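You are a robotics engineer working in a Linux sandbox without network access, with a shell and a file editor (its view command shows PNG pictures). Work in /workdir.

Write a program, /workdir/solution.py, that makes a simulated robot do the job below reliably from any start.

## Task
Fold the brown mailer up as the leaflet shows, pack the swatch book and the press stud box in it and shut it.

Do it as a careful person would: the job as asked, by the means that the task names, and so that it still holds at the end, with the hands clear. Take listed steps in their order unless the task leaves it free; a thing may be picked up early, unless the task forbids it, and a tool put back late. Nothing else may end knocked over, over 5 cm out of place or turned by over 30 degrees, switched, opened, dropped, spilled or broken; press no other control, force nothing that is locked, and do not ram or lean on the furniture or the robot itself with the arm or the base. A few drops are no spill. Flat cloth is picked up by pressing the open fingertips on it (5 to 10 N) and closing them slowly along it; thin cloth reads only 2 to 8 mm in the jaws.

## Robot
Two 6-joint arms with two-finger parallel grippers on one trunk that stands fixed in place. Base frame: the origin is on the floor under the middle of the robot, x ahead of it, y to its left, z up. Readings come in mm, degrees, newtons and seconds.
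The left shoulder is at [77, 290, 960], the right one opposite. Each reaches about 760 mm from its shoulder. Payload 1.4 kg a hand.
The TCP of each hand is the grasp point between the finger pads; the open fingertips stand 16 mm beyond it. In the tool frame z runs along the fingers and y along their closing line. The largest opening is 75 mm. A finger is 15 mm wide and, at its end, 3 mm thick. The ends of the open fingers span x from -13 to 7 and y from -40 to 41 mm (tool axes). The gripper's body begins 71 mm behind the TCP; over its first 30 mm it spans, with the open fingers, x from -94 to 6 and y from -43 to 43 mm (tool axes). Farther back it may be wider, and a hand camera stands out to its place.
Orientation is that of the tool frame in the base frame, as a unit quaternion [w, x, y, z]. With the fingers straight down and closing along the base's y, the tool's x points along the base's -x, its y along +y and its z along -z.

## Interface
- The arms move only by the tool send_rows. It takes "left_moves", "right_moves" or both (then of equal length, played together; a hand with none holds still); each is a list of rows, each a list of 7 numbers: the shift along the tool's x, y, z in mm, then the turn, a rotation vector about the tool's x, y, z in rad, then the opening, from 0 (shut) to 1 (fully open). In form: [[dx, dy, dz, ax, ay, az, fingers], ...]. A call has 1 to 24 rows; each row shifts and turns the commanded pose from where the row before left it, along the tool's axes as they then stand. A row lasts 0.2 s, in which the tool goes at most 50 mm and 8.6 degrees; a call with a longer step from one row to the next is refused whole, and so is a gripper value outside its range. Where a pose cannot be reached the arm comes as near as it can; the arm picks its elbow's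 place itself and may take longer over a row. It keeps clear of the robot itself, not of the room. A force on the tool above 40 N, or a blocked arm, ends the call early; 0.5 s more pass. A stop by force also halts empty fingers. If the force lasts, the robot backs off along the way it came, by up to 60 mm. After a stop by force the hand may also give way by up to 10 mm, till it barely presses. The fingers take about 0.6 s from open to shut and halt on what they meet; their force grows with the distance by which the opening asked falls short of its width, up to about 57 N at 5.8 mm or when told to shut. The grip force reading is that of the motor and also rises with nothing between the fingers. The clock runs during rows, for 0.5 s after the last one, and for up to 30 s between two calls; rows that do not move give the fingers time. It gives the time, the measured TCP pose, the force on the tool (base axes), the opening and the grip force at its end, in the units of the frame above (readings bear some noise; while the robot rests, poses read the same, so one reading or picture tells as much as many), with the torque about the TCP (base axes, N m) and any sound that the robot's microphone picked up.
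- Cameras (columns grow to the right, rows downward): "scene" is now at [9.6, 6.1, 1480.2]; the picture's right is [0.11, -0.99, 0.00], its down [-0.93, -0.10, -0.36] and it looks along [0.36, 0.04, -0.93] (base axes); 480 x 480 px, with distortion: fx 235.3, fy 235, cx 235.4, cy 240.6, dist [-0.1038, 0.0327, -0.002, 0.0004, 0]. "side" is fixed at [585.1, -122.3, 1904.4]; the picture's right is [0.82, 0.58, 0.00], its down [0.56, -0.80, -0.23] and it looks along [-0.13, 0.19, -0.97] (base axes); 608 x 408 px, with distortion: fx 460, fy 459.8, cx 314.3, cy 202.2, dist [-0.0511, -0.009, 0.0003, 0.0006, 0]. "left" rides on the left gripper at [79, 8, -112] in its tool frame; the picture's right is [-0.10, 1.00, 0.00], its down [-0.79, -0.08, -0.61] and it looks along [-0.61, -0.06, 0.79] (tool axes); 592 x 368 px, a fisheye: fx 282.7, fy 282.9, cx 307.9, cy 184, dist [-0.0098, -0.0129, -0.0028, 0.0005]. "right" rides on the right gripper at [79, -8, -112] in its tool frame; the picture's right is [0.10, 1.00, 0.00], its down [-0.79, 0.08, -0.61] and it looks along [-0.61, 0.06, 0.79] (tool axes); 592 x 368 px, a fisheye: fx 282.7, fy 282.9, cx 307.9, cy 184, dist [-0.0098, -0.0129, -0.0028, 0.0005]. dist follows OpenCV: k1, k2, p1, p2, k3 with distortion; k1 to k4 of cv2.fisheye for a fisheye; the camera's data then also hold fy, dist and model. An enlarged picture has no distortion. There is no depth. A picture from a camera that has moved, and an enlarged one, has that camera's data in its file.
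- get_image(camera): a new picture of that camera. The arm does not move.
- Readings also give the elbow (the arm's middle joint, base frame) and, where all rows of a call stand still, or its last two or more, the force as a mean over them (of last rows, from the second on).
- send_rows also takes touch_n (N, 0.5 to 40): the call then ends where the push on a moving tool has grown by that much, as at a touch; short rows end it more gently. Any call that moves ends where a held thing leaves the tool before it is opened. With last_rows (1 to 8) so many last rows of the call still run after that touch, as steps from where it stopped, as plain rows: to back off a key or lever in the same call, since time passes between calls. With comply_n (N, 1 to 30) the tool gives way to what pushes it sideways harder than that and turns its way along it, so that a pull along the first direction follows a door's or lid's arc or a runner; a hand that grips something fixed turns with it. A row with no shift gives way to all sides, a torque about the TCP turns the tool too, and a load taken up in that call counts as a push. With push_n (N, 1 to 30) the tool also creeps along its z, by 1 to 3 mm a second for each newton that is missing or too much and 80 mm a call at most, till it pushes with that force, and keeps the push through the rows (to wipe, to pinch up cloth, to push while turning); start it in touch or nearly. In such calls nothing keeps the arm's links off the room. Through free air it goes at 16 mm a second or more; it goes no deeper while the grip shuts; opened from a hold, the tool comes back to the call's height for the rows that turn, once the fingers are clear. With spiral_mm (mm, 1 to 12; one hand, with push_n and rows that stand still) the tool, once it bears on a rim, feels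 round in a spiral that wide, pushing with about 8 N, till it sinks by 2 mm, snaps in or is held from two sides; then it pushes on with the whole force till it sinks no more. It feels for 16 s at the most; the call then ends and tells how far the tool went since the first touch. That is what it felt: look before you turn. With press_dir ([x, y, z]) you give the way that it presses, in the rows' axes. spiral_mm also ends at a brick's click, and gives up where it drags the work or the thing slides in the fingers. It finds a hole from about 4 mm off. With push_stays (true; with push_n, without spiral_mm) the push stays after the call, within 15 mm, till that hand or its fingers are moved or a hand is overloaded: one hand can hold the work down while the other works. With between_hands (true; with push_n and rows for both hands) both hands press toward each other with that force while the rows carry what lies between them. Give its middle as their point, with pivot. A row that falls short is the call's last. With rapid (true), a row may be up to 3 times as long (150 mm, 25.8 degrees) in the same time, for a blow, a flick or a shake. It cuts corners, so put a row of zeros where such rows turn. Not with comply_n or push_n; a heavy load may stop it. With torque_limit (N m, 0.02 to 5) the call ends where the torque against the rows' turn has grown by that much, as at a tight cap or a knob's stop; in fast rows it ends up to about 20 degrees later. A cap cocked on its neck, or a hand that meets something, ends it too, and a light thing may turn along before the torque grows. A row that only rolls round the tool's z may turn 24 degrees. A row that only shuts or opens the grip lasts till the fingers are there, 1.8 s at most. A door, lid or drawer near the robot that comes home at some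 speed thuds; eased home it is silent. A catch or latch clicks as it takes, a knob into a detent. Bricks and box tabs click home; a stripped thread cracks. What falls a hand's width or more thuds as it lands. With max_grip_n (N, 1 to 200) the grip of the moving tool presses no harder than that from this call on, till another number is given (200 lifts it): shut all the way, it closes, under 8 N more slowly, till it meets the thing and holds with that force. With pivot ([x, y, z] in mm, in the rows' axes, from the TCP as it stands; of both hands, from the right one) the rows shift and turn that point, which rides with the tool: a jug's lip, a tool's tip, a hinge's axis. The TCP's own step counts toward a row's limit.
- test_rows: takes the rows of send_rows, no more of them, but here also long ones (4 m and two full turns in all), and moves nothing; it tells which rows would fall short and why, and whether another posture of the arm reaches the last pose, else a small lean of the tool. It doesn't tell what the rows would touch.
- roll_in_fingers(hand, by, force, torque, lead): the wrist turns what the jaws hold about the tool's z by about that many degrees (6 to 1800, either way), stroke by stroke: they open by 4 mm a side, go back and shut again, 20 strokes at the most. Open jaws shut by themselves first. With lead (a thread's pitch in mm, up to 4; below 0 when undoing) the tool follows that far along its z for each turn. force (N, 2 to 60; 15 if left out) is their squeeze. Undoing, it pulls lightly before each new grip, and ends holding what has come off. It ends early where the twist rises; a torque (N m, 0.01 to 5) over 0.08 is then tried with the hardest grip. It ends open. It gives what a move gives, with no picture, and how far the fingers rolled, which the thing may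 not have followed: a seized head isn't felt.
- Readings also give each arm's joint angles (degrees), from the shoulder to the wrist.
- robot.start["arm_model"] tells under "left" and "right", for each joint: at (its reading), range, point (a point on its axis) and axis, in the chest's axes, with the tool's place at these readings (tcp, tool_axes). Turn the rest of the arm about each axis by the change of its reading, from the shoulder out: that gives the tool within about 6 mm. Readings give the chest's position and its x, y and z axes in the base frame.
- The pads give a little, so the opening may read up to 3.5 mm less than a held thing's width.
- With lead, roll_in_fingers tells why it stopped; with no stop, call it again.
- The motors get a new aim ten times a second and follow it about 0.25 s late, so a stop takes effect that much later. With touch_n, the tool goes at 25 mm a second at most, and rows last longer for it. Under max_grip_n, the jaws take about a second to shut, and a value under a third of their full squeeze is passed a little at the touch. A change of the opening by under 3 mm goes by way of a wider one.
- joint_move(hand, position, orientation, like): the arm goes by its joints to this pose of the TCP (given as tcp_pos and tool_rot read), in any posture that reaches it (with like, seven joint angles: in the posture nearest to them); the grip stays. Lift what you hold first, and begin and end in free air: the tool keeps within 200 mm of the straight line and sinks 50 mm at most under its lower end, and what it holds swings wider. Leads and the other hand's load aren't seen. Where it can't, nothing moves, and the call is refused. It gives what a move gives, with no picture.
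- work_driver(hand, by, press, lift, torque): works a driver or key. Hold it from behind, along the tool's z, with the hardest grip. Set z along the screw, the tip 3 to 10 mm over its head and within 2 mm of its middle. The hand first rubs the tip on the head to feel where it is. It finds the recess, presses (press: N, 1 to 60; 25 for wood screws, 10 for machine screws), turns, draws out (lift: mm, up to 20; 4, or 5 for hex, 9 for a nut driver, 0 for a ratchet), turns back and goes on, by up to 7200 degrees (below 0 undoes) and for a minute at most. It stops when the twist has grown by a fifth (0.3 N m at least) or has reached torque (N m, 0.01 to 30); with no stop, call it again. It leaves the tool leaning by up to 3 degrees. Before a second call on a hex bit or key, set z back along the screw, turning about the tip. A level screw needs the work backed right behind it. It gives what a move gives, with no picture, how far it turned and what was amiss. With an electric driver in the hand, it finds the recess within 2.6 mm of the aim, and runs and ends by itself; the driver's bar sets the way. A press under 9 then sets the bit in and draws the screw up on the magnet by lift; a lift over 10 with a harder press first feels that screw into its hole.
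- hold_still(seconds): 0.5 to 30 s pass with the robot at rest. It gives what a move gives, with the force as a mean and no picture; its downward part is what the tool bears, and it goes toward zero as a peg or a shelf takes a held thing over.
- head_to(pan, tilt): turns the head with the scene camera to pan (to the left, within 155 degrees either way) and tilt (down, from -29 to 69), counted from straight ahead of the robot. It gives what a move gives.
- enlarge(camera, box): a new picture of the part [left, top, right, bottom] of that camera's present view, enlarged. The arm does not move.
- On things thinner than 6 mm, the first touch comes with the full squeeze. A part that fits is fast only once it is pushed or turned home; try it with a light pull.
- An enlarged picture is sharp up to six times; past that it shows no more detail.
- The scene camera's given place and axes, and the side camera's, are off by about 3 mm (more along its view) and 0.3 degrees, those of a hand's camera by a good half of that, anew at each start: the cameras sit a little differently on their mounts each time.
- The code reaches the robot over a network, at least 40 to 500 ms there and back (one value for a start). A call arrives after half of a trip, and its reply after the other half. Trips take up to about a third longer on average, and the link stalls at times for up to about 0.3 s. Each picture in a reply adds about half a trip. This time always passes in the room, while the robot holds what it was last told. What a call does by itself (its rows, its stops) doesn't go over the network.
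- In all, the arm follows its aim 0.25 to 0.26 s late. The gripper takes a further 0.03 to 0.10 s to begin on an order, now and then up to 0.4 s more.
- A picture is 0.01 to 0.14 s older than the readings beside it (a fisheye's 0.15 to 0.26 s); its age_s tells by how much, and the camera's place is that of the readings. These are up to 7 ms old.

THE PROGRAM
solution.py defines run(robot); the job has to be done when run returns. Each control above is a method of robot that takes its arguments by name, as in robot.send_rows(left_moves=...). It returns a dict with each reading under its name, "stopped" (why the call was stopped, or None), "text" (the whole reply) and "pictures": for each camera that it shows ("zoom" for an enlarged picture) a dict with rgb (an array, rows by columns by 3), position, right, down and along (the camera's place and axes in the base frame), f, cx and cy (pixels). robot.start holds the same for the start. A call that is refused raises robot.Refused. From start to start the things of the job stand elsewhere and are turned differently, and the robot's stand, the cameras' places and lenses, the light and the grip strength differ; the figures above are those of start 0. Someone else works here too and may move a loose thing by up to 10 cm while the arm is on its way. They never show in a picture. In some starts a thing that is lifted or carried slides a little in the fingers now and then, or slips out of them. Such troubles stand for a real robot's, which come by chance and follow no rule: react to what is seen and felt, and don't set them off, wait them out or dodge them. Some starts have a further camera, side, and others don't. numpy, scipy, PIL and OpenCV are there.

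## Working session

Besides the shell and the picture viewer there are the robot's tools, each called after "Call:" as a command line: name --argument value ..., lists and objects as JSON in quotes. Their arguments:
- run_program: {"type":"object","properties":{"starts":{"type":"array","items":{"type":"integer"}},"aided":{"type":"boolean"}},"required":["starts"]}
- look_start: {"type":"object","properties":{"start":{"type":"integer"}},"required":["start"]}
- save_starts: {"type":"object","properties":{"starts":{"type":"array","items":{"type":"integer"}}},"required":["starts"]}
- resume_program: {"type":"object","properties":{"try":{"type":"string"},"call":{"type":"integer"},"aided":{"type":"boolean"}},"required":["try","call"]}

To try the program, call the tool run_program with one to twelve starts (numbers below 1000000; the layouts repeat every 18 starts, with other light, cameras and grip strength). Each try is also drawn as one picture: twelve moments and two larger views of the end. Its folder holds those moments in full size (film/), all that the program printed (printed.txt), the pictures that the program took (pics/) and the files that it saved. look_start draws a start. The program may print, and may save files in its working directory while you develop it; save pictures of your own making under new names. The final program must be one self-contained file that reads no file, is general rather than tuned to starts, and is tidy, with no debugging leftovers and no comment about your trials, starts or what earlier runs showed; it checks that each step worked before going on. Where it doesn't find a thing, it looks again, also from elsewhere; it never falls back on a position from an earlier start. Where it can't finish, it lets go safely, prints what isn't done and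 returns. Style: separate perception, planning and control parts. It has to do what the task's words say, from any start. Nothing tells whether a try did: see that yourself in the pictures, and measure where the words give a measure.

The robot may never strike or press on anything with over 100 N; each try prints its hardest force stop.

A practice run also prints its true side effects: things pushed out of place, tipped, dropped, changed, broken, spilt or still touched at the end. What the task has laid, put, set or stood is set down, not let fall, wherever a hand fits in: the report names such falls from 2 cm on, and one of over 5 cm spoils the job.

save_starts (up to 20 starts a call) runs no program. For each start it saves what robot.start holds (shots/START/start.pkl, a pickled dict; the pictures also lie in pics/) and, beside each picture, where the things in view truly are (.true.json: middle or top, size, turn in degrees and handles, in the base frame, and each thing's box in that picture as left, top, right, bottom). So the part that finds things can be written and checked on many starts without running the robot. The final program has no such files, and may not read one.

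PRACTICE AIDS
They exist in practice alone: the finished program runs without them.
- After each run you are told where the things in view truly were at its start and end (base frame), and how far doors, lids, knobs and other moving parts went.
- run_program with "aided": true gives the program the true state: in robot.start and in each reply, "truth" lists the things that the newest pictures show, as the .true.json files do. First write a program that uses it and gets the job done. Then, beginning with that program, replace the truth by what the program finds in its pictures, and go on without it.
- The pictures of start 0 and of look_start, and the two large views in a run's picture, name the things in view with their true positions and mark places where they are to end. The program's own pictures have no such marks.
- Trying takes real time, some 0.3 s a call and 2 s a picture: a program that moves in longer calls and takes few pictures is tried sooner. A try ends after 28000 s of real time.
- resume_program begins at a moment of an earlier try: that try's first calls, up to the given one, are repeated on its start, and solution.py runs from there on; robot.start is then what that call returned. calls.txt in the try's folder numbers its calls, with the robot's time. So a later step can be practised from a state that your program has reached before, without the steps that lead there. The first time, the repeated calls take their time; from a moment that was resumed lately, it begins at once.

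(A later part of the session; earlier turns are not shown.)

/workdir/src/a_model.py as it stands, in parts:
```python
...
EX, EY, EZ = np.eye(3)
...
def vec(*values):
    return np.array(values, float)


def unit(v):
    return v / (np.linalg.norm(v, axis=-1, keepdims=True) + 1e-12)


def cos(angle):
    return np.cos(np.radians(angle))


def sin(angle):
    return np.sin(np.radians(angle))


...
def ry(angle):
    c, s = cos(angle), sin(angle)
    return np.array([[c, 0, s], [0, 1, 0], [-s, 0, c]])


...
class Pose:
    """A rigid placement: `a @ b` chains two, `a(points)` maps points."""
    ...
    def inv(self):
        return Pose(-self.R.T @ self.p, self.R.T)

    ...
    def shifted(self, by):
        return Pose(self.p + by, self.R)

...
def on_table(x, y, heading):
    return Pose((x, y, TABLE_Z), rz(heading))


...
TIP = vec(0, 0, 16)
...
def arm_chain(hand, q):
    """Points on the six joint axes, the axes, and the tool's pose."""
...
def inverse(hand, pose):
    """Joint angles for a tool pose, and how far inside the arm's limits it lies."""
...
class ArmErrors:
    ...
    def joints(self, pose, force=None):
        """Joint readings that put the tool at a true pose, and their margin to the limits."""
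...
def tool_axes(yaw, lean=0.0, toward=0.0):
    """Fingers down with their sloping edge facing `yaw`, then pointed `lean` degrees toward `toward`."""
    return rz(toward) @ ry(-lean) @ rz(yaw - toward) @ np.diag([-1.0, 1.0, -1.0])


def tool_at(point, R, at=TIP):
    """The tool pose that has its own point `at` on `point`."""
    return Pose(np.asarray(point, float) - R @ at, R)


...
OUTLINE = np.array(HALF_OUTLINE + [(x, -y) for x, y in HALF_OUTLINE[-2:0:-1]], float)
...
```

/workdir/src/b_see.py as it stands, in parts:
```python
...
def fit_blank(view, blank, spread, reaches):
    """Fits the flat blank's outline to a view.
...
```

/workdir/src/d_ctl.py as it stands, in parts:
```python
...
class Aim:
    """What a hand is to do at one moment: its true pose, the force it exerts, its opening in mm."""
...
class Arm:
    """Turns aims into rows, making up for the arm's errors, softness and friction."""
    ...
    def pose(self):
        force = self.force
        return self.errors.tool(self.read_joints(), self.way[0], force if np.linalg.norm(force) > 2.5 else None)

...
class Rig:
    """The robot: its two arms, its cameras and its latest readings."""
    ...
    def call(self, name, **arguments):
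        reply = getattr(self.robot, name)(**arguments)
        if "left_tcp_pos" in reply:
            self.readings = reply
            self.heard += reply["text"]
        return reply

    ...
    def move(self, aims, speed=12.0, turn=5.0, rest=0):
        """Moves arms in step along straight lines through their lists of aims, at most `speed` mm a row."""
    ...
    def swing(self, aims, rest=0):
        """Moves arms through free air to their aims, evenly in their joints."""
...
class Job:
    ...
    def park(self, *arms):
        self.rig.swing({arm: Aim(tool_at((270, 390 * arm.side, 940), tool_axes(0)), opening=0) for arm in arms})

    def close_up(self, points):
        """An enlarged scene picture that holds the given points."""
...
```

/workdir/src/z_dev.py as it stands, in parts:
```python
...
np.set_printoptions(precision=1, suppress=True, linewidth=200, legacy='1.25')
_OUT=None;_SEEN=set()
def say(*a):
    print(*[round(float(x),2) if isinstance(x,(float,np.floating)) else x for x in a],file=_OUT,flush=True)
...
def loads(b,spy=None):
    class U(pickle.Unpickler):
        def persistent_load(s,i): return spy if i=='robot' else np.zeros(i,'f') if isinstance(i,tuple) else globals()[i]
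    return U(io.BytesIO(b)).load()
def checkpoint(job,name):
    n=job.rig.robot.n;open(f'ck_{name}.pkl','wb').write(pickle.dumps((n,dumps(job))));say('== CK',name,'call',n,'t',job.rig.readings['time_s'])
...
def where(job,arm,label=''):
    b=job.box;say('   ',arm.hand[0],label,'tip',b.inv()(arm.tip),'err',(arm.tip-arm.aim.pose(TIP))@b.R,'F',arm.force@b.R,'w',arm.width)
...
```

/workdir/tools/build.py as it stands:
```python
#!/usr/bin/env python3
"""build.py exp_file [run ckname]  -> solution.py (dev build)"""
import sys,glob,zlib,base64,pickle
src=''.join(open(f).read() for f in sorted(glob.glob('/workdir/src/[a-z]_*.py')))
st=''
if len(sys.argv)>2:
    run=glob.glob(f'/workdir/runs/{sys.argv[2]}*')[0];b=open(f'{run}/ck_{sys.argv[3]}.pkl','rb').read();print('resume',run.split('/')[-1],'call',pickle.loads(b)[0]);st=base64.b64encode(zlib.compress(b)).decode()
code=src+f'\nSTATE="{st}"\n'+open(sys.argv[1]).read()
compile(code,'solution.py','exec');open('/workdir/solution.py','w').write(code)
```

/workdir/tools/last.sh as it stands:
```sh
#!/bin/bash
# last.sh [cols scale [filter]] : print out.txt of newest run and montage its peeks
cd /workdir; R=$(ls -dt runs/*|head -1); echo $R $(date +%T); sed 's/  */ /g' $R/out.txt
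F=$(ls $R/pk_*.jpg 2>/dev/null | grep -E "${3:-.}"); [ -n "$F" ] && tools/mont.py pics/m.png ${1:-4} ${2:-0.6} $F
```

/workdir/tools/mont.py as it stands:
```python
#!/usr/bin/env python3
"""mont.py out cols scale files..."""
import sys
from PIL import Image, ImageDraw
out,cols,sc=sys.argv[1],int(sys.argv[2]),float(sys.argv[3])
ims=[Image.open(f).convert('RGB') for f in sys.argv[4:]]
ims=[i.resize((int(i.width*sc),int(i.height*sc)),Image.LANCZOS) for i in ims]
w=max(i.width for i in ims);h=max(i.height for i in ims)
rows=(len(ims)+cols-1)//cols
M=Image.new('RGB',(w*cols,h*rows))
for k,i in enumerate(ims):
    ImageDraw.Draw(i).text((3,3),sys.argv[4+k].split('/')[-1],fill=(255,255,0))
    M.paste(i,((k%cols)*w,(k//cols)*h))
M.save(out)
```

Call:
resume_program --try "010_start13" --call 86 --aided true

```text
start 13: the program ran to its end; ended at 287 s after 29 calls; force stops 0; side effects: mailer is still touched; picture: runs/012_start13/film.png
truly, at the start (base frame, mm): brown mailer middle [373.0, 2.0, 741.0], turned -81.0 degrees; swatch book middle [355.0, 390.0, 748.0], turned 65.0 degrees; brown mailer inside top [377.0, 2.0, 743.0], turned -81.0 degrees; press stud box middle [308.0, -296.0, 749.0], turned 6.0 degrees; brown mailer left wall top middle [347.0, 168.0, 741.0], turned to 0.0 degrees (shut 90.0, open 0.0); brown mailer left inner wall middle [342.0, 200.0, 741.0], turned to 0.0 degrees (shut 90.0, open 0.0); brown mailer left outer wall middle [353.0, 134.0, 741.0], turned to -0.0 degrees (shut 90.0, open 0.0); brown mailer left back ear middle [441.0, 140.0, 741.0], turned to 0.0 degrees (shut 90.0, open 0.0); brown mailer left front ear middle [267.0, 113.0, 741.0], turned to -0.0 degrees (shut 90.0, open 0.0); brown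 mailer right front ear middle [305.0, -136.0, 741.0], turned to -0.0 degrees (shut 90.0, open 0.0); brown mailer right outer wall middle [394.0, -131.0, 741.0], turned to -0.0 degrees (shut 90.0, open 0.0); brown mailer right wall top middle [399.0, -164.0, 741.0], turned to 0.0 degrees (shut 90.0, open 0.0); brown mailer front wall middle [285.0, -12.0, 741.0], turned to 0.0 degrees (shut 90.0, open 0.0); brown mailer left lid wing middle [532.0, 142.0, 741.0], turned to 0.0 degrees (shut 90.0, open 0.0); brown mailer right inner wall middle [404.0, -197.0, 741.0], turned to 0.0 degrees (shut 90.0, open 0.0); brown mailer back wall middle [462.0, 15.0, 741.0], turned to -0.0 degrees (shut 90.0, open 0.0)
truly, at the end (base frame, mm): brown mailer middle [375.0, 8.0, 741.0], turned -81.0 degrees; swatch book middle [355.0, 390.0, 748.0], turned 65.0 degrees; brown mailer inside top [379.0, 9.0, 743.0], turned -81.0 degrees; press stud box middle [308.0, -296.0, 749.0], turned 6.0 degrees; brown mailer left outer wall middle [353.0, 141.0, 742.0], turned to 0.1 degrees (shut 90.0, open 0.0); brown mailer front wall middle [287.0, -6.0, 742.0], turned to 0.0 degrees (shut 90.0, open 0.0); brown mailer back wall middle [463.0, 23.0, 741.0], turned to 0.0 degrees (shut 90.0, open 0.0); brown mailer left wall top middle [348.0, 174.0, 742.0], turned to -0.0 degrees (shut 90.0, open 0.0); brown mailer left front ear middle [267.0, 118.0, 742.0], turned to 0.0 degrees (shut 90.0, open 0.0); brown mailer left back ear middle [441.0, 147.0, 742.0], turned to 0.1 degrees (shut 90.0, open 0.0); brown mailer left inner wall middle [342.0, 207.0, 742.0], turned to -0.0 degrees (shut 90.0, open 0.0); brown mailer right outer wall middle [392.0, -97.0, 772.0], turned to 84.0 degrees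 (shut 90.0, open 0.0); brown mailer right wall top middle [393.0, -100.0, 806.0], turned to 11.6 degrees (shut 90.0, open 0.0); brown mailer right inner wall middle [392.0, -93.0, 838.0], turned to 6.5 degrees (shut 90.0, open 0.0); brown mailer right front ear middle [308.0, -130.0, 742.0], turned to 0.0 degrees (shut 90.0, open 0.0); brown mailer right back ear middle [482.0, -102.0, 742.0], turned to 0.0 degrees (shut 90.0, open 0.0)
truly, parts that move: brown mailer left wall top turns from 90 (shut) to 0 (open) degrees: 0 at the start, 0 to 0 on the way, -0 at the end; brown mailer left inner wall turns from 90 (shut) to 0 (open) degrees: 0 at the start, 0 to 0 on the way, -0 at the end; brown mailer left outer wall turns from 90 (shut) to 0 (open) degrees: -0 at the start, -0 to 0.1 on the way, 0.1 at the end; brown mailer left back ear turns from 90 (shut) to 0 (open) degrees: 0 at the start, 0 to 0.1 on the way, 0.1 at the end; brown mailer left front ear turns from 90 (shut) to 0 (open) degrees: -0 at the start, -0 to -0 on the way, 0 at the end; brown mailer right front ear turns from 90 (shut) to 0 (open) degrees: -0 at the start, -0 to -0 on the way, 0 at the end; brown mailer right outer wall turns from 90 (shut) to 0 (open) degrees: -0 at the start, -0 to 141.5 on the way, 84 at the end; brown mailer right wall top turns from 90 (shut) to 0 (open) degrees: 0 at the start, 0 to 11.8 on the way, 11.6 at the end
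```

```bash
cd /workdir && tools/last.sh 5 0.55
```

```text
runs/012_start13 15:20:24
[88] rel0 box d[-3. 3. 1.] a0 t0 Ri=7 Ro=58 Rt=12
 r b120 tip [ 1.7 -86.7 44.7] err [ 1.7 -3.5 1.4] F [-0. 1.4 0.4] w 60.2
[91] bend120 box d[-3. 3. 1.] a0 t0 Ri=7 Ro=118 Rt=12
[93] rel120 box d[-3. 2. 1.] a0 t0 Ri=7 Ro=68 Rt=12
 r b135 tip [ 1.6 -77. 38.7] err [ 1.6 -3.9 2. ] F [0. 1.1 0. ] w 60.2
[96] bend135 box d[-3. 2. 1.] a0 t0 Ri=7 Ro=132 Rt=12
[98] rel135 box d[-3. 2. 1.] a0 t0 Ri=7 Ro=75 Rt=12
 r b150 tip [ -0.9 -72.3 34. ] err [-0.9 -7.4 6.3] F [ 1.9 3.5 -5. ] w 60.0
[101] bend150 box d[-3. 2. 1.] a0 t0 Ri=7 Ro=140 Rt=12
[103] rel150 box d[-3. 2. 1.] a0 t0 Ri=7 Ro=81 Rt=12
 r b150 tip [ 1.4 -71.6 35.1] err [ 1.4 -6.6 7.4] F [ 1.1 3.5 -4.8] w 60.2
[106] bend150 box d[-3. 2. 1.] a0 t0 Ri=7 Ro=140 Rt=12
[108] rel150 box d[-3. 2. 1.] a0 t0 Ri=7 Ro=84 Rt=12
 r b165 tip [ 0.9 -71. 35. ] err [ 0.9 -11.6 19.2] F [ 2.5 5.8 -10.3] w 60.2
[111] bend165 box d[-3. 2. 1.] a0 t0 Ri=7 Ro=142 Rt=12
[113] rel165 box d[-3. 2. 1.] a0 t0 Ri=7 Ro=84 Rt=12
[115] wait box d[-3. 2. 1.] a0 t0 Ri=6 Ro=84 Rt=12
```

```bash
cd /workdir
python3 -c "
import json,glob,numpy as np
for s in range(18):
    seen={}
    for f in glob.glob(f'shots/{s}/pics/*.true.json'):
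        d=json.load(open(f))
        for t in (d if isinstance(d,list) else d.get('things',d)): seen.setdefault(t['name'],t)
    g=lambda n,a=0:(lambda t:'(%4d %4d %4d)'%(t['centre'][0],t['centre'][1],(t['yaw']+a+180)%360-180))(seen[n]) if n in seen else '-'
    print(s,g('brown mailer',90),'book',g('swatch book'),'stud',g('press stud box'),'leaf',g('mailer leaflet',90),seen['brown mailer']['size'],seen['swatch book']['size'] if 'swatch book' in seen else '', 'side' if glob.glob(f'shots/{s}/pics/*side.png') else '')
"; cat tools/t2.py
```

```text
0 ( 440   -5  -18) book ( 331  342   61) stud ( 516 -269  105) leaf - [206.0, 118.0, 3.0] [110.0, 49.0, 17.0] side
1 ( 400   24   -9) book ( 398  350   32) stud ( 481 -319 -173) leaf - [206.0, 118.0, 3.0] [110.0, 49.0, 17.0] side
2 ( 415  211   21) book ( 391  497  119) stud ( 476 -161   99) leaf - [206.0, 118.0, 3.0] [110.0, 49.0, 17.0] side
3 ( 408   -2  -16) book ( 296  306 -159) stud ( 456 -359  -36) leaf - [206.0, 118.0, 3.0] [110.0, 49.0, 17.0] side
4 ( 392   17   12) book ( 392  331  174) stud ( 499 -304 -152) leaf - [206.0, 118.0, 3.0] [110.0, 49.0, 17.0] side
5 ( 456  117   -7) book ( 532  516   62) stud ( 630 -116   72) leaf - [206.0, 118.0, 3.0] [110.0, 49.0, 17.0] side
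6 ( 328   57   14) book ( 408  424    2) stud ( 271 -205  159) leaf - [206.0, 118.0, 3.0] [110.0, 49.0, 17.0] side
7 ( 479 -136   32) book ( 429  239  146) stud ( 459 -430  -15) leaf - [206.0, 118.0, 3.0] [110.0, 49.0, 17.0] side
8 ( 332  136  -10) book ( 357  505  -29) stud ( 373 -166  -59) leaf - [206.0, 118.0, 3.0] [110.0, 49.0, 17.0] side
9 ( 299   81  -13) book ( 353  396 -120) stud ( 409 -326  104) leaf ( 599  417   -2) [206.0, 118.0, 3.0] [110.0, 49.0, 17.0] side
10 ( 390   -3  149) book ( 303  355   80) stud ( 442 -241  157) leaf - [206.0, 118.0, 3.0] [110.0, 49.0, 17.0] side
11 ( 420  137  -18) book ( 454  479   60) stud ( 447 -227   63) leaf - [206.0, 118.0, 3.0] [110.0, 49.0, 17.0] side
12 ( 460  -30  -45) book ( 291  213  153) stud ( 392 -276   -4) leaf - [206.0, 118.0, 3.0] [110.0, 49.0, 17.0] side
13 ( 373    2    9) book ( 355  390   65) stud ( 308 -296    6) leaf - [206.0, 118.0, 3.0] [110.0, 49.0, 17.0] side
14 ( 449    0  -30) book ( 392  325  -17) stud ( 594 -284   61) leaf - [206.0, 118.0, 3.0] [110.0, 49.0, 17.0] side
15 ( 317  162   10) book ( 387  491  -84) stud ( 477 -104   98) leaf - [206.0, 118.0, 3.0] [110.0, 49.0, 17.0] side
16 ( 442  -33   72) book ( 366  463  -75) stud ( 308 -236   83) leaf - [206.0, 118.0, 3.0] [110.0, 49.0, 17.0] side
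17 ( 436  -67   49) book ( 352  316  -63) stud ( 365 -264   26) leaf - [206.0, 118.0, 3.0] [110.0, 49.0, 17.0] side
exec(open('src/a_model.py').read());exec(open('src/b_see.py').read())
import pickle
ims=[]
for s in (5,13,9,10,2,7,12,16,6):
    d=pickle.load(open(f'shots/{s}/start.pkl','rb'));v=View(d['pictures']['side'])
    xs,ys=np.arange(1000,0,-3.),np.arange(900,-650,-3.)
    im,ok=top_view(v,xs,ys,740);im=(im*ok[...,None])[...,::-1].astype('uint8').copy();g=im.copy()
    for x in range(0,1000,100): cv2.line(g,(0,(1000-x)//3),(999,(1000-x)//3),(0,255,255));cv2.putText(im,str(x),(0,(1000-x)//3),0,.35,(0,255,255))
    for y in range(-600,900,100): cv2.line(g,((900-y)//3,0),((900-y)//3,999),(0,255,255));cv2.putText(im,str(y//100),((900-y)//3,10),0,.35,(0,255,255))
    cv2.putText(im,str(s),(40,40),0,1,(0,0,255),2);ims.append(cv2.addWeighted(im,.8,g,.2,0))
cv2.imwrite('pics/m.png',np.vstack([np.hstack(ims[i:i+3]) for i in(0,3,6)]))
# plate corners, start 0: scene / side pixels
d=pickle.load(open('shots/0/start.pkl','rb'));V=[View(d['pictures'][c]) for c in('scene','side')]
for px in (((409,383),(21,263)),):
    print(least_squares(lambda p:np.r_[V[0].project(p)-px[0],V[1].project(p)-px[1]],[0,0,900]).x)
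for px in((86,306),(305,33),(91,316)):
  for z in(880,893):print(px,z,least_squares(lambda p:V[1].project(np.r_[p,z])-px,[0,0]).x)
```

```bash
cd /workdir && cat > src/y_exp.py <<'E'


# ---- experiment helpers ----
MIRROR=np.diag([1.,-1,1])
def A(p,Rm,f=(0,0,0),g=None,at=TIP): return Aim(tool_at(p,Rm,vec(*at)),vec(*f),g)
def placed(job,arm,a):
    M=np.diag([1.,arm.side,1])
    return Aim(job.box@Pose(M@a.pose.p,M@a.pose.R@M),job.box.R@M@a.force,a.opening)
def go(job,arm,*aims,**k): job.rig.move({arm:[placed(job,arm,a) for a in aims]},**k)
def sw(job,arm,a): job.rig.swing({arm:placed(job,arm,a)})
def W(job,arm,l='',t=.5): job.rig.call('hold_still',seconds=t);where(job,arm,l)
def ip(x,*pairs): return np.interp(x,pairs[::2],pairs[1::2])
E
cat > tools/dry.py <<'E'
#!/usr/bin/env python3
"""dry.py exp [run ck]: margins and clearances of an experiment's moves"""
import sys,glob,pickle,inspect
from scipy.spatial import cKDTree
exec(''.join(open(f).read() for f in sorted(glob.glob('/workdir/src/[a-z]_*.py'))))
exec(compile(open(sys.argv[1]).read(),'exp','exec'))
def grid(a,b,st=9): return np.stack(np.meshgrid(*[np.linspace(u,v,2+int(abs(v-u)/st)) for u,v in zip(a,b)]),-1).reshape(-1,3)
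def tube(a,b,r):
    a,b=vec(*a),vec(*b);d=unit(b-a);u=unit(np.cross(d,(.3,.5,.8)));v=np.cross(d,u);t=np.arange(0,360,20)
    return (np.linspace(a,b,2+int(np.linalg.norm(b-a)/12))[:,None]+r*(cos(t)[:,None]*u+sin(t)[:,None]*v)).reshape(-1,3)
def cloud(arm):
    g=arm.aim.opening;s=arm.side;P=[]
    for z in np.arange(16,-72,-5):
        for k in(1,-1): P.append(grid((ip(-z,-16,-6,40,-58,55,-95),k*g/2,z),(6,k*min(45,g/2+ip(-z,-16,3,18,7,55,22)),z),6))
    P+=[grid((-97,-45,-101),(7,45,-71)),tube((-44,0,-101),(-44,0,-200),30),grid((68,8*s-15,-135),(98,8*s+15,-105)),tube((0,0,-115),(75,8*s,-120),5)]
    pts=arm_chain(arm.hand,inverse(arm.hand,arm.aim.pose)[0])[0]
    return np.vstack([arm.aim.pose(np.vstack(P)),tube(pts[4],pts[3],36),tube(pts[3],pts[2],32)])
def play(self,paths,rest=0):
    m=99;hh=999;lo=999;n=max(map(len,paths.values()));wq=None;jump=0;plate=999
    for i in range(n):
        for arm,p in paths.items():
            a=p[min(i,len(p)-1)];q,mm=arm.errors.joints(a.pose,a.force);jump=max(jump,np.abs(q-arm.goal_joints).max());arm.goal_joints=q
            if mm<m: m=mm;wq=q
            arm.aim=Aim(a.pose,a.force,arm.aim.opening if a.opening is None else a.opening)
        C={a:cloud(a) for a in self.arms}
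        hh=min(hh,cKDTree(C[self.left]).query(C[self.right],distance_upper_bound=99)[0].min(),99);lo=min(lo,*[C[a][:,2].min()-740 for a in paths])
        plate=min(plate,*[np.hypot(np.maximum(C[a][:,0]-170,0),np.maximum(abs(C[a][:,2]-870)-20,0)).min() for a in paths])
    ln=[f.lineno for f in inspect.stack() if f.filename=='exp'];self.T+=(n+rest)*.2+.8*((n+rest+23)//24)
    if m<8 or hh<20 or lo<-1.5 or jump>14 or plate<25: print(ln,[a.hand[0] for a in paths],'margin %.0f'%m,wq.round(),'hands %.0f low %.0f jump %.0f plate %.0f'%(hh,lo,jump,plate))
Rig.play=play;Rig.T=0;Rig.call=lambda *a,**k:{'text':''}
Arm.pose=property(lambda s:s.aim.pose)
peek=where=checkpoint=lambda *a,**k:{}
DRY=True
n,b=pickle.load(open(glob.glob(f'/workdir/runs/{sys.argv[2]}*')[0]+f'/ck_{sys.argv[3]}.pkl','rb'));job=loads(b)
experiment(job);print('dry ok, time',round(job.rig.T))
E
chmod +x tools/dry.py; sed -i 's/^_OUT=None;/DRY=False;_OUT=None;/' src/z_dev.py
cat > exp/e7.py <<'E'
def refit(job,guess):
    if DRY: job.box=guess;return
    view=job.close_up(guess(np.c_[OUTLINE,np.zeros(len(OUTLINE))]))
    b,_,n=fit_blank(view,guess,(20,20,.01,.001,.001,5),(30,20,10,5,3,3));job.box=on_table(*b.p[:2],b.heading);say('box',job.box.p,job.box.heading,n)
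def experiment(job):
    rig=job.rig;L,R=rig.arms
    go(job,L,A((0,40,3),tool_axes(-90,20,-90)),A((0,40,30),tool_axes(-90,20,-90)))
    H=tool_axes(-90)
    go(job,L,A((20,0,30),H,g=60),A((20,0,3),H),A((20,0,3),H,(0,0,-8)))
    job.box=on_table(400,0,0)
    go(job,L,A((20,0,3),H,(3,0,-8)),speed=6,turn=3);W(job,L,'slid')
    go(job,L,A((20,0,3),H),A((20,0,60),H));job.park(L)
    refit(job,job.box);peek(job,'canon')
    checkpoint(job,'canon')
    H=tool_axes(-90,30,-90)
    sw(job,L,A((33,-5,60),H,g=35));go(job,L,A((33,-5,6),H),A((33,-5,6),H,(0,0,-26)))
    def front(th):
        r=ip(th,30,61.3,70,50);P=ip(th,0,7,30,6,70,0);out=vec(-cos(th),0,sin(th));n=vec(sin(th),0,cos(th))
        return A(vec(-59,22,1.4)+r*out-1.4*n,tool_axes(-90,ip(th,0,2,35,25,100,25,140,15),0),-P*out+n*ip(th,0,0,5,1.5,60,2.3),at=(0,3,16))
    F=tool_axes(-90,2,0)
    sw(job,R,A((-130,22,50),F,g=0));go(job,R,A((-128,22,8),F))
    go(job,R,A((-127,22,0),F,(0,0,-1)),A((-123,22,0),F,(2,0,-1.5)),A((-123,22,0),F,(7,0,-1.5)),speed=4);W(job,R,'touch')
    for a,b in((0,15),(15,45),(45,75),(75,145)):
        go(job,R,*[front(t) for t in range(a+5,b+1,5)],speed=6);W(job,R,f'f{b}',4 if b>140 else .5);peek(job,f'front{b}')
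    go(job,R,*[front(t) for t in (120,95)],A((-110,22,60),F),A((-110,60,110),F));peek(job,'rel')
    checkpoint(job,'front')
E
tools/dry.py exp/e7.py 006 held && tools/build.py exp/e7.py 006 held
```

```text
[21] ['r'] margin 19 [-14.   3. 109.  69.  88. -20.] hands 12 low 50 jump 6 plate 51
[24] ['r'] margin 53 [ 50.  41.  95.  35.  99. -41.] hands 0 low 30 jump 2 plate 68
[25] ['r'] margin 34 [ 51.  24. 102.  54.  89. -38.] hands 2 low 37 jump 5 plate 72
dry ok, time 41
resume 006_start13 call 41
```

```bash
cd /workdir && sed -i 's/H=tool_axes(-90,30,-90)/H=tool_axes(-105,35,-105)/; s/35,25,100,25,140,15/35,25,100,35,140,30/' exp/e7.py && tools/dry.py exp/e7.py 006 held && tools/build.py exp/e7.py 006 held
```

```text
[21] ['r'] margin 19 [-14.   3. 109.  69.  88. -20.] hands 16 low 50 jump 6 plate 51
[24] ['r'] margin 61 [ 60.  33. 114.  15. 117. -34.] hands 10 low 28 jump 1 plate 51
[25] ['r'] margin 34 [ 51.  24. 102.  54.  89. -38.] hands 18 low 35 jump 5 plate 55
dry ok, time 42
resume 006_start13 call 41
```

Call:
resume_program --try "006_start13" --call 41 --aided true

```text
start 13: the program ran to its end; ended at 134 s after 28 calls; force stops 0; side effects: mailer is still touched; picture: runs/013_start13/film.png
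truly, at the start (base frame, mm): brown mailer middle [373.0, 2.0, 741.0], turned -81.0 degrees; swatch book middle [355.0, 390.0, 748.0], turned 65.0 degrees; brown mailer inside top [377.0, 2.0, 743.0], turned -81.0 degrees; press stud box middle [308.0, -296.0, 749.0], turned 6.0 degrees; brown mailer left wall top middle [347.0, 168.0, 741.0], turned to 0.0 degrees (shut 90.0, open 0.0); brown mailer left inner wall middle [342.0, 200.0, 741.0], turned to 0.0 degrees (shut 90.0, open 0.0); brown mailer left outer wall middle [353.0, 134.0, 741.0], turned to -0.0 degrees (shut 90.0, open 0.0); brown mailer left back ear middle [441.0, 140.0, 741.0], turned to 0.0 degrees (shut 90.0, open 0.0); brown mailer left front ear middle [267.0, 113.0, 741.0], turned to -0.0 degrees (shut 90.0, open 0.0); brown mailer right front ear middle [305.0, -136.0, 741.0], turned to -0.0 degrees (shut 90.0, open 0.0); brown mailer right outer wall middle [394.0, -131.0, 741.0], turned to -0.0 degrees (shut 90.0, open 0.0); brown mailer right wall top middle [399.0, -164.0, 741.0], turned to 0.0 degrees (shut 90.0, open 0.0); brown mailer front wall middle [285.0, -12.0, 741.0], turned to 0.0 degrees (shut 90.0, open 0.0); brown mailer left lid wing middle [532.0, 142.0, 741.0], turned to 0.0 degrees (shut 90.0, open 0.0); brown mailer right inner wall middle [404.0, -197.0, 741.0], turned to 0.0 degrees (shut 90.0, open 0.0); brown mailer back wall middle [462.0, 15.0, 741.0], turned to -0.0 degrees (shut 90.0, open 0.0)
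truly, at the end (base frame, mm): brown mailer middle [385.0, 0.0, 741.0], turned -82.0 degrees; swatch book middle [355.0, 390.0, 748.0], turned 65.0 degrees; brown mailer inside top [389.0, 0.0, 743.0], turned -82.0 degrees; press stud box middle [308.0, -296.0, 749.0], turned 6.0 degrees; brown mailer back wall middle [474.0, 13.0, 741.0], turned to 0.0 degrees (shut 90.0, open 0.0); brown mailer front wall middle [297.0, -13.0, 741.0], turned to 0.0 degrees (shut 90.0, open 0.0); brown mailer left back ear middle [454.0, 137.0, 742.0], turned to 0.0 degrees (shut 90.0, open 0.0); brown mailer left outer wall middle [366.0, 132.0, 742.0], turned to 0.1 degrees (shut 90.0, open 0.0); brown mailer right back ear middle [491.0, -112.0, 742.0], turned to 0.0 degrees (shut 90.0, open 0.0); brown mailer right outer wall middle [405.0, -133.0, 742.0], turned to 0.0 degrees (shut 90.0, open 0.0); brown mailer right front ear middle [317.0, -138.0, 742.0], turned to 0.0 degrees (shut 90.0, open 0.0); brown mailer lid middle [561.0, 26.0, 741.0], turned to -0.0 degrees (shut 90.0, open 0.0); brown mailer left wall top middle [361.0, 166.0, 742.0], turned to -0.0 degrees (shut 90.0, open 0.0); brown mailer left front ear middle [280.0, 112.0, 742.0], turned to 0.0 degrees (shut 90.0, open 0.0); brown mailer right wall top middle [410.0, -166.0, 742.0], turned to 0.0 degrees (shut 90.0, open 0.0); brown mailer left lid wing middle [545.0, 139.0, 741.0], turned to 0.0 degrees (shut 90.0, open 0.0)
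truly, parts that move: brown mailer left wall top turns from 90 (shut) to 0 (open) degrees: 0 at the start, 0 to 0 on the way, -0 at the end; brown mailer left inner wall turns from 90 (shut) to 0 (open) degrees: 0 at the start, 0 to 0 on the way, -0 at the end; brown mailer left outer wall turns from 90 (shut) to 0 (open) degrees: -0 at the start, -0 to 0.1 on the way, 0.1 at the end; brown mailer left back ear turns from 90 (shut) to 0 (open) degrees: 0 at the start, 0 to 0 on the way, 0 at the end; brown mailer left front ear turns from 90 (shut) to 0 (open) degrees: -0 at the start, -0 to -0 on the way, 0 at the end; brown mailer right front ear turns from 90 (shut) to 0 (open) degrees: -0 at the start, -0 to -0 on the way, 0 at the end; brown mailer right outer wall turns from 90 (shut) to 0 (open) degrees: -0 at the start, -0 to -0 on the way, 0 at the end; brown mailer right wall top turns from 90 (shut) to 0 (open) degrees: 0 at the start, 0 to 0 on the way, 0 at the end
```

```bash
cd /workdir && tools/last.sh 3 0.7
```

```text
runs/013_start13 15:31:27
 l slid tip [18.2 1.6 4.2] err [-1.8 1.6 1.2] F [ 3.2 0.3 -9.1] w 60.2
box [388.6 -2.4 740. ] 8.24 216
[49] canon box d[-3. 3. 1.] a-0 t0 
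== CK canon call 49 t 95.3
 r touch tip [-124.7 -20.8 0.4] err [-1.7 1.2 0.4] F [ 8.5 -0. -2.3] w 0.0
 r f15 tip [-80.4 -6.2 33.4] err [41.1 15.8 18.1] F [ 0.1 -0.4 0.2] w 0.0
[58] front15 box d[-3. 3. 1.] a-0 t0 
 r f45 tip [-83. -14.3 50.6] err [20. 7.7 11.1] F [0.1 0. 0.6] w 0.0
[61] front45 box d[-3. 3. 1.] a-0 t0 
 r f75 tip [-62.3 -15.2 58.3] err [13.6 6.8 10.5] F [ 0.4 0.1 -0.2] w 0.0
[64] front75 box d[-3. 3. 1.] a-0 t0 
 r f145 tip [-20. -21.4 27.7] err [ 1.4 0.6 -2. ] F [ 0.7 0.5 -0.4] w 0.0
[67] front145 box d[-3. 3. 1.] a-0 t0 
[69] rel box d[-3. 3. 1.] a-0 t0 
== CK front call 69 t 133.4
```

```bash
cd /workdir
cat > exp/e8.py <<'E'
def experiment(job):
    rig=job.rig;L,R=rig.arms
    H=tool_axes(-105,35,-105)
    sw(job,L,A((40,0,60),H,g=0));go(job,L,A((40,0,6),H),A((40,0,6),H,(0,0,-26)))
    for nm,F,g,at in(('flat',tool_axes(-90,2,0),0,(0,3,16)),('pad',tool_axes(-90,8,0),45,(0,-22.5,16))):
        sw(job,R,A((-128,60,40),F,g=g,at=at));go(job,R,A((-126,60,8),F,at=at))
        go(job,R,A((-125,60,0),F,(0,0,-1),at=at),A((-120,60,0),F,(2,0,-1.5),at=at),A((-120,60,0),F,(6,0,-1.5),at=at),speed=4);W(job,R,'touch')
        for z in(1,4,8,12,18):
            go(job,R,A((-120,60,z),F,(6,0,0),at=at),speed=2);W(job,R,nm);a=peek(job,f'{nm}{z}',(-100,-40,0),70)
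            if job.box.inv()(R.tip)[0]+at[1]>-112:break
        go(job,R,A((-120,60,30),F,at=at))
    # ear by +x edge
    E=tool_axes(90,0,-90);at=(6,0,16)
    sw(job,R,A((-90,165,40),E,g=0,at=at));go(job,R,A((-90,163,8),E,at=at))
    go(job,R,A((-90,161,0),E,(0,0,-1),at=at),A((-90,155,0),E,(0,-2,-1.5),at=at),A((-90,155,0),E,(0,-4,-1.5),at=at),speed=4);W(job,R,'touch')
    for z in(3,8,14):
        go(job,R,A((-90,155,z),E,(0,-4,0),at=at),speed=2);W(job,R);peek(job,f'ear{z}',(-100,-100,0),70)
    go(job,R,A((-90,155,14),E,at=at),A((-90,170,14),E,at=at),A((-90,170,40),E,at=at));peek(job,f'earrel',(-100,-100,0),70)
    # notch
    E=tool_axes(73,0,-90);d=vec(cos(73),sin(73),0);c=vec(122,103,0)
    sw(job,R,A(c+25*d+40*EZ,E,at=at));go(job,R,A(c+25*d+8*EZ,E,at=at))
    go(job,R,A(c+22*d,E,(0,0,-1),at=at),A(c,E,-2*d-1.5*EZ,at=at),A(c,E,-5*d-1.5*EZ,at=at),speed=4);W(job,R,'touch');peek(job,f'notch',(110,-100,0),70)
    for z in(4,9,15,25):
        go(job,R,A(c+z*EZ,E,-5*d,at=at),speed=2);W(job,R);peek(job,f'notch{z}',(110,-100,0),70)
E
tools/dry.py exp/e8.py 013 canon && tools/build.py exp/e8.py 013 canon
```

```text
[14] ['r'] margin 21 [ 14.  18. 130.  34.  88.  97.] hands 25 low 32 jump 7 plate 11
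[21] ['r'] margin 8 [16. 70. 38. 74. 88. 81.] hands 20 low 40 jump 6 plate 131
[21] ['r'] margin 9 [16. 70. 39. 72. 88. 81.] hands 8 low 8 jump 2 plate 190
[22] ['r'] margin 10 [16. 72. 42. 68. 88. 81.] hands 1 low 0 jump 0 plate 188
[24] ['r'] margin 12 [19. 70. 45. 66. 87. 84.] hands 1 low 1 jump 0 plate 188
[24] ['r'] margin 11 [19. 70. 44. 67. 87. 84.] hands 1 low 6 jump 0 plate 189
[24] ['r'] margin 11 [19. 69. 44. 68. 87. 84.] hands 1 low 10 jump 0 plate 190
[24] ['r'] margin 10 [19. 69. 43. 70. 87. 84.] hands 1 low 17 jump 0 plate 191
dry ok, time 65
resume 013_start13 call 49
```

Call:
resume_program --try "013_start13" --call 49 --aided true

```text
start 13: the program ran to its end; ended at 185 s after 71 calls; force stops 0; side effects: mailer is still touched; picture: runs/014_start13/film.png
truly, at the start (base frame, mm): brown mailer middle [373.0, 2.0, 741.0], turned -81.0 degrees; swatch book middle [355.0, 390.0, 748.0], turned 65.0 degrees; brown mailer inside top [377.0, 2.0, 743.0], turned -81.0 degrees; press stud box middle [308.0, -296.0, 749.0], turned 6.0 degrees; brown mailer left wall top middle [347.0, 168.0, 741.0], turned to 0.0 degrees (shut 90.0, open 0.0); brown mailer left inner wall middle [342.0, 200.0, 741.0], turned to 0.0 degrees (shut 90.0, open 0.0); brown mailer left outer wall middle [353.0, 134.0, 741.0], turned to -0.0 degrees (shut 90.0, open 0.0); brown mailer left back ear middle [441.0, 140.0, 741.0], turned to 0.0 degrees (shut 90.0, open 0.0); brown mailer left front ear middle [267.0, 113.0, 741.0], turned to -0.0 degrees (shut 90.0, open 0.0); brown mailer right front ear middle [305.0, -136.0, 741.0], turned to -0.0 degrees (shut 90.0, open 0.0); brown mailer right outer wall middle [394.0, -131.0, 741.0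], turned to -0.0 degrees (shut 90.0, open 0.0); brown mailer right wall top middle [399.0, -164.0, 741.0], turned to 0.0 degrees (shut 90.0, open 0.0); brown mailer front wall middle [285.0, -12.0, 741.0], turned to 0.0 degrees (shut 90.0, open 0.0); brown mailer left lid wing middle [532.0, 142.0, 741.0], turned to 0.0 degrees (shut 90.0, open 0.0); brown mailer right inner wall middle [404.0, -197.0, 741.0], turned to 0.0 degrees (shut 90.0, open 0.0); brown mailer back wall middle [462.0, 15.0, 741.0], turned to -0.0 degrees (shut 90.0, open 0.0)
truly, at the end (base frame, mm): brown mailer middle [386.0, 0.0, 741.0], turned -81.0 degrees; swatch book middle [355.0, 390.0, 748.0], turned 65.0 degrees; brown mailer inside top [390.0, 0.0, 743.0], turned -81.0 degrees; press stud box middle [308.0, -296.0, 749.0], turned 6.0 degrees; brown mailer back wall middle [475.0, 13.0, 741.0], turned to 0.0 degrees (shut 90.0, open 0.0); brown mailer right back ear middle [493.0, -112.0, 742.0], turned to 0.0 degrees (shut 90.0, open 0.0); brown mailer right lid wing middle [580.0, -86.0, 742.0], turned to -0.0 degrees (shut 90.0, open 0.0); brown mailer lid middle [562.0, 27.0, 742.0], turned to 0.0 degrees (shut 90.0, open 0.0); brown mailer left back ear middle [455.0, 138.0, 742.0], turned to 0.0 degrees (shut 90.0, open 0.0); brown mailer right outer wall middle [407.0, -133.0, 742.0], turned to 0.0 degrees (shut 90.0, open 0.0); brown mailer front wall middle [298.0, -14.0, 742.0], turned to 0.0 degrees (shut 90.0, open 0.0); brown mailer left outer wall middle [366.0, 132.0, 742.0], turned to 0.3 degrees (shut 90.0, open 0.0); brown mailer right wall top middle [412.0, -166.0, 742.0], turned to -0.0 degrees (shut 90.0, open 0.0); brown mailer left wall top middle [361.0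, 166.0, 742.0], turned to -0.0 degrees (shut 90.0, open 0.0); brown mailer right inner wall middle [417.0, -199.0, 742.0], turned to -0.0 degrees (shut 90.0, open 0.0); brown mailer left lid wing middle [546.0, 140.0, 742.0], turned to 0.0 degrees (shut 90.0, open 0.0)
truly, parts that move: brown mailer left wall top turns from 90 (shut) to 0 (open) degrees: 0 at the start, 0 to 0 on the way, -0 at the end; brown mailer left inner wall turns from 90 (shut) to 0 (open) degrees: 0 at the start, 0 to 0 on the way, -0 at the end; brown mailer left outer wall turns from 90 (shut) to 0 (open) degrees: -0 at the start, -0 to 0.4 on the way, 0.3 at the end; brown mailer left back ear turns from 90 (shut) to 0 (open) degrees: 0 at the start, 0 to 0 on the way, 0 at the end; brown mailer left front ear turns from 90 (shut) to 0 (open) degrees: -0 at the start, -0 to -0 on the way, 0 at the end; brown mailer right front ear turns from 90 (shut) to 0 (open) degrees: -0 at the start, -0 to 4.5 on the way, 0.6 at the end; brown mailer right outer wall turns from 90 (shut) to 0 (open) degrees: -0 at the start, -0 to -0 on the way, 0 at the end; brown mailer right wall top turns from 90 (shut) to 0 (open) degrees: 0 at the start, 0 to 0 on the way, -0 at the end
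```

```bash
cd /workdir && tools/last.sh 6 0.5
```

```text
runs/014_start13 15:39:40
 r touch tip [-124.2 -62.3 -0.3] err [-1.2 -2.3 -0.2] F [ 6.6 1.4 -1.5] w 0.0
 r flat tip [-123.9 -62. 1. ] err [-0.9 -2. 0.1] F [6.4 1.2 0.8] w 0.0
[58] flat1 box d[-2. 3. 1.] a1 t0 F=1
 r flat tip [-122.7 -61.5 3.8] err [ 0.3 -1.5 -0.1] F [5.6 0.6 1.8] w 0.0
[61] flat4 box d[-2. 3. 1.] a1 t0 F=3
 r flat tip [-122.5 -61.4 6.3] err [ 0.5 -1.4 -1.6] F [5.5 0.7 2.2] w 0.0
[64] flat8 box d[-2. 3. 1.] a1 t0 F=6
 r flat tip [-122.2 -61.6 8.9] err [ 0.8 -1.6 -3. ] F [5.5 0.8 2.4] w 0.0
[67] flat12 box d[-2. 3. 2.] a1 t0 F=8
 r flat tip [-76.6 -43.1 30.9] err [46.4 16.9 13. ] F [-0.2 -0.4 0.3] w 0.0
[70] flat18 box d[-2. 3. 1.] a1 t0 
 r touch tip [-98.7 -61.6 3.1] err [-1. -1.6 -0.1] F [ 7.3 0.9 -3.1] w 45.8
 r pad tip [-98.2 -60.7 3.6] err [-0.5 -0.7 -0.5] F [6.1 0.2 0.9] w 45.8
[78] pad1 box d[-2. 3. 1.] a1 t0 
 r pad tip [-97.6 -61. 6.5] err [ 0.1 -1. -0.7] F [5.6 0.6 1.8] w 45.6
[81] pad4 box d[-2. 3. 1.] a1 t0 F=3
 r pad tip [-97.8 -61.1 8.6] err [-0. -1.1 -2.6] F [5.9 0.6 2. ] w 45.6
[84] pad8 box d[-2. 3. 1.] a1 t0 F=5
 r pad tip [-54.1 -46. 31.9] err [43.6 14. 16.7] F [ 0.1 -0.3 0.3] w 45.2
[87] pad12 box d[-2. 3. 1.] a1 t0 
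 r touch tip [ -94.7 -163.7 -0.1] err [-4.7 -2.7 -0.1] F [ 1.4 5.7 -2.9] w 0.0
 r tip [ -93.6 -162.9 4.3] err [-3.6 -1.9 1.3] F [0.6 4.3 0.7] w 0.0
[95] ear3 box d[-2. 3. 1.] a1 t0 Rfe=4
 r tip [ -87.3 -143.8 14.5] err [ 2.7 17.2 6.5] F [-0.4 0.1 0.1] w 0.0
[98] ear8 box d[-2. 3. 1.] a1 t0 
 r tip [ -85.7 -143.1 20.3] err [ 4.3 17.9 6.3] F [0. 0.1 0.5] w 0.0
[101] ear14 box d[-2. 3. 1.] a1 t0 
[103] earrel box d[-2. 3. 1.] a1 t0 
 r touch tip [ 121.2 -106.9 0.8] err [-2.5 1.8 0.8] F [0.1 4.7 1. ] w 0.0
[108] notch box d[-2. 3. 1.] a1 t0 B=1
 r tip [ 123.1 -106.8 2.9] err [-0.6 2. -1.1] F [-1.2 4.6 1.8] w 0.0
[111] notch4 box d[-2. 3. 1.] a1 t0 B=3
 r tip [ 123.3 -106.6 3.8] err [-0.5 2.1 -5.2] F [-2. 4.4 2.1] w 0.0
[114] notch9 box d[-2. 3. 1.] a1 t0 B=3
 r tip [110.8 -77.2 18.1] err [-12.9 31.6 3.1] F [-0.2 -0.1 0.3] w 0.0
[117] notch15 box d[-2. 3. 1.] a1 t0 
 r tip [112.1 -77.2 28.2] err [-11.6 31.6 3.2] F [-0.6 0. 0.2] w 0.0
[120] notch25 box d[-2. 3. 1.] a1 t0 
```

```bash
cd /workdir
cat >> src/y_exp.py <<'E'
def refit(job,guess):
    if DRY: job.box=guess;return
    view=job.close_up(guess(np.c_[OUTLINE,np.zeros(len(OUTLINE))]))
    b,_,n=fit_blank(view,guess,(20,20,.01,.001,.001,5),(30,20,10,5,3,3));job.box=on_table(*b.p[:2],b.heading);say('box',job.box.p,job.box.heading,n)
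def hold(job,arm,x,y,f=26,H=tool_axes(-105,35,-105)):
    sw(job,arm,A((x,y,75),H,g=0));go(job,arm,A((x,y,14),H));go(job,arm,A((x,y,7),H),A((x,y,7),H,(0,0,-f)),speed=4)
def unhold(job,arm,h=70):
    p=arm.aim.pose;job.rig.move({arm:[Aim(p),Aim(p.shifted(h*EZ))]})
E
cat > exp/e9.py <<'E'
def experiment(job):
    rig=job.rig;L,R=rig.arms
    H=tool_axes(0,10,-90);goal=on_table(400,0,0)
    rig.swing({a:placed(job,a,A((20,118,40),H)) for a in(L,R)})
    rig.move({a:[placed(job,a,A((20,118,8),H))] for a in(L,R)})
    rig.move({a:[placed(job,a,A((20,118,3),H)),placed(job,a,A((20,118,3),H,(0,0,-8)))] for a in(L,R)},speed=4)
    job.box=goal;P={}
    for a in(L,R):
        e=placed(job,a,A((20,118,3),H,(0,0,-8)));f=e.force+2.9*unit(e.pose.p-a.aim.pose.p);P[a]=[Aim(a.aim.pose,f),Aim(e.pose,f)]
    rig.move(P,speed=6,turn=3);W(job,L,'slid');where(job,R)
    rig.move({a:[Aim(a.aim.pose,(0,0,-6)),Aim(a.aim.pose),Aim(a.aim.pose.shifted(50*EZ))] for a in(L,R)});job.park(L,R)
    refit(job,goal);peek(job,'canon');checkpoint(job,'canon')
    hold(job,L,45,0,28)
    def front(th):
        r=ip(th,30,61.3,70,50);P=ip(th,0,10,20,10,35,6,65,0);out=vec(-cos(th),0,sin(th));n=vec(sin(th),0,cos(th))
        return A(vec(-59,30,1.4)+r*out-1.4*n,tool_axes(-90,ip(th,0,1,35,25,100,35,140,30),0),-P*out+n*ip(th,0,0,5,2.3,15,3.3,60,2.3),at=(0,3,16))
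    F=tool_axes(-90,1,0)
    sw(job,R,A((-135,40,50),tool_axes(-90,10,0),g=0));go(job,R,A((-128,30,8),F))
    go(job,R,A((-127,30,0),F,(0,0,-1)),A((-123,30,0),F,(2,0,-1.5)),A((-123,30,0),F,(10,0,-1.5)),speed=4);W(job,R,'touch')
    for a,b in((0,15),(15,30),(30,45),(45,75),(75,145)):
        go(job,R,*[front(t) for t in range(a+5,b+1,5)],speed=6);W(job,R,f'f{b}',4 if b>140 else .5);peek(job,f'front{b}')
    go(job,R,*[front(t) for t in (120,95)],A((-110,30,60),tool_axes(-90,20,0)),A((-110,90,110),F));peek(job,'rel')
    unhold(job,L);hold(job,L,40,42,28,tool_axes(-90,35,-90))
    checkpoint(job,'front')
    def back(th):
        P=ip(th,0,10,20,10,35,7);out=vec(cos(th),0,sin(th));n=vec(-sin(th),0,cos(th))
        return A(vec(59,114,1.4)+58.5*out-1.4*n,ry(-th*.8)@tool_axes(93),-P*out+n*ip(th,0,0,5,2.8,15,3.8,60,2.8),at=(0,3,16))
    N=tool_axes(93)
    sw(job,R,A((125,135,60),N));go(job,R,A((125,130,8),N))
    go(job,R,A((125,128,0),N,(0,0,-1)),A((121,120,0),N,(-1,-1,-1)),A((121,114,0),N,(-1,-1.5,-1.5)),A((121,114,0),N,(-10,0,-1.5)),speed=4);W(job,R,'touch');peek(job,'notch',(110,-100,0),70)
    for a,b in((0,10),(10,20),(20,35)):
        go(job,R,*[back(t) for t in range(a+5,b+1,5)],speed=6);W(job,R,f'b{b}');peek(job,f'back{b}')
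    p=R.aim.pose;rig.move({R:[Aim(p),Aim(p@Pose((0,0,-40)))]});peek(job,'rel')
    checkpoint(job,'back1')
E
tools/dry.py exp/e9.py 013 canon && tools/build.py exp/e9.py 013 canon
```

```text
[30] ['r'] margin 8 [ 17.  60.  66.  55.  87. 110.] hands 33 low 0 jump 0 plate 208
[32] ['r'] margin 7 [ 18.  52.  81.  43.  90. 111.] hands 28 low 3 jump 7 plate 213
[32] ['r'] margin 6 [ 19.  44.  94.  29.  92. 112.] hands 25 low 15 jump 7 plate 226
[32] ['r'] margin 6 [ 21.  36. 111.   9.  97. 112.] hands 25 low 25 jump 7 plate 205
[33] ['r'] margin 5 [ 22.  28. 114.  13.  98. 113.] hands 25 low 34 jump 2 plate 205
dry ok, time 74
resume 013_start13 call 49
```

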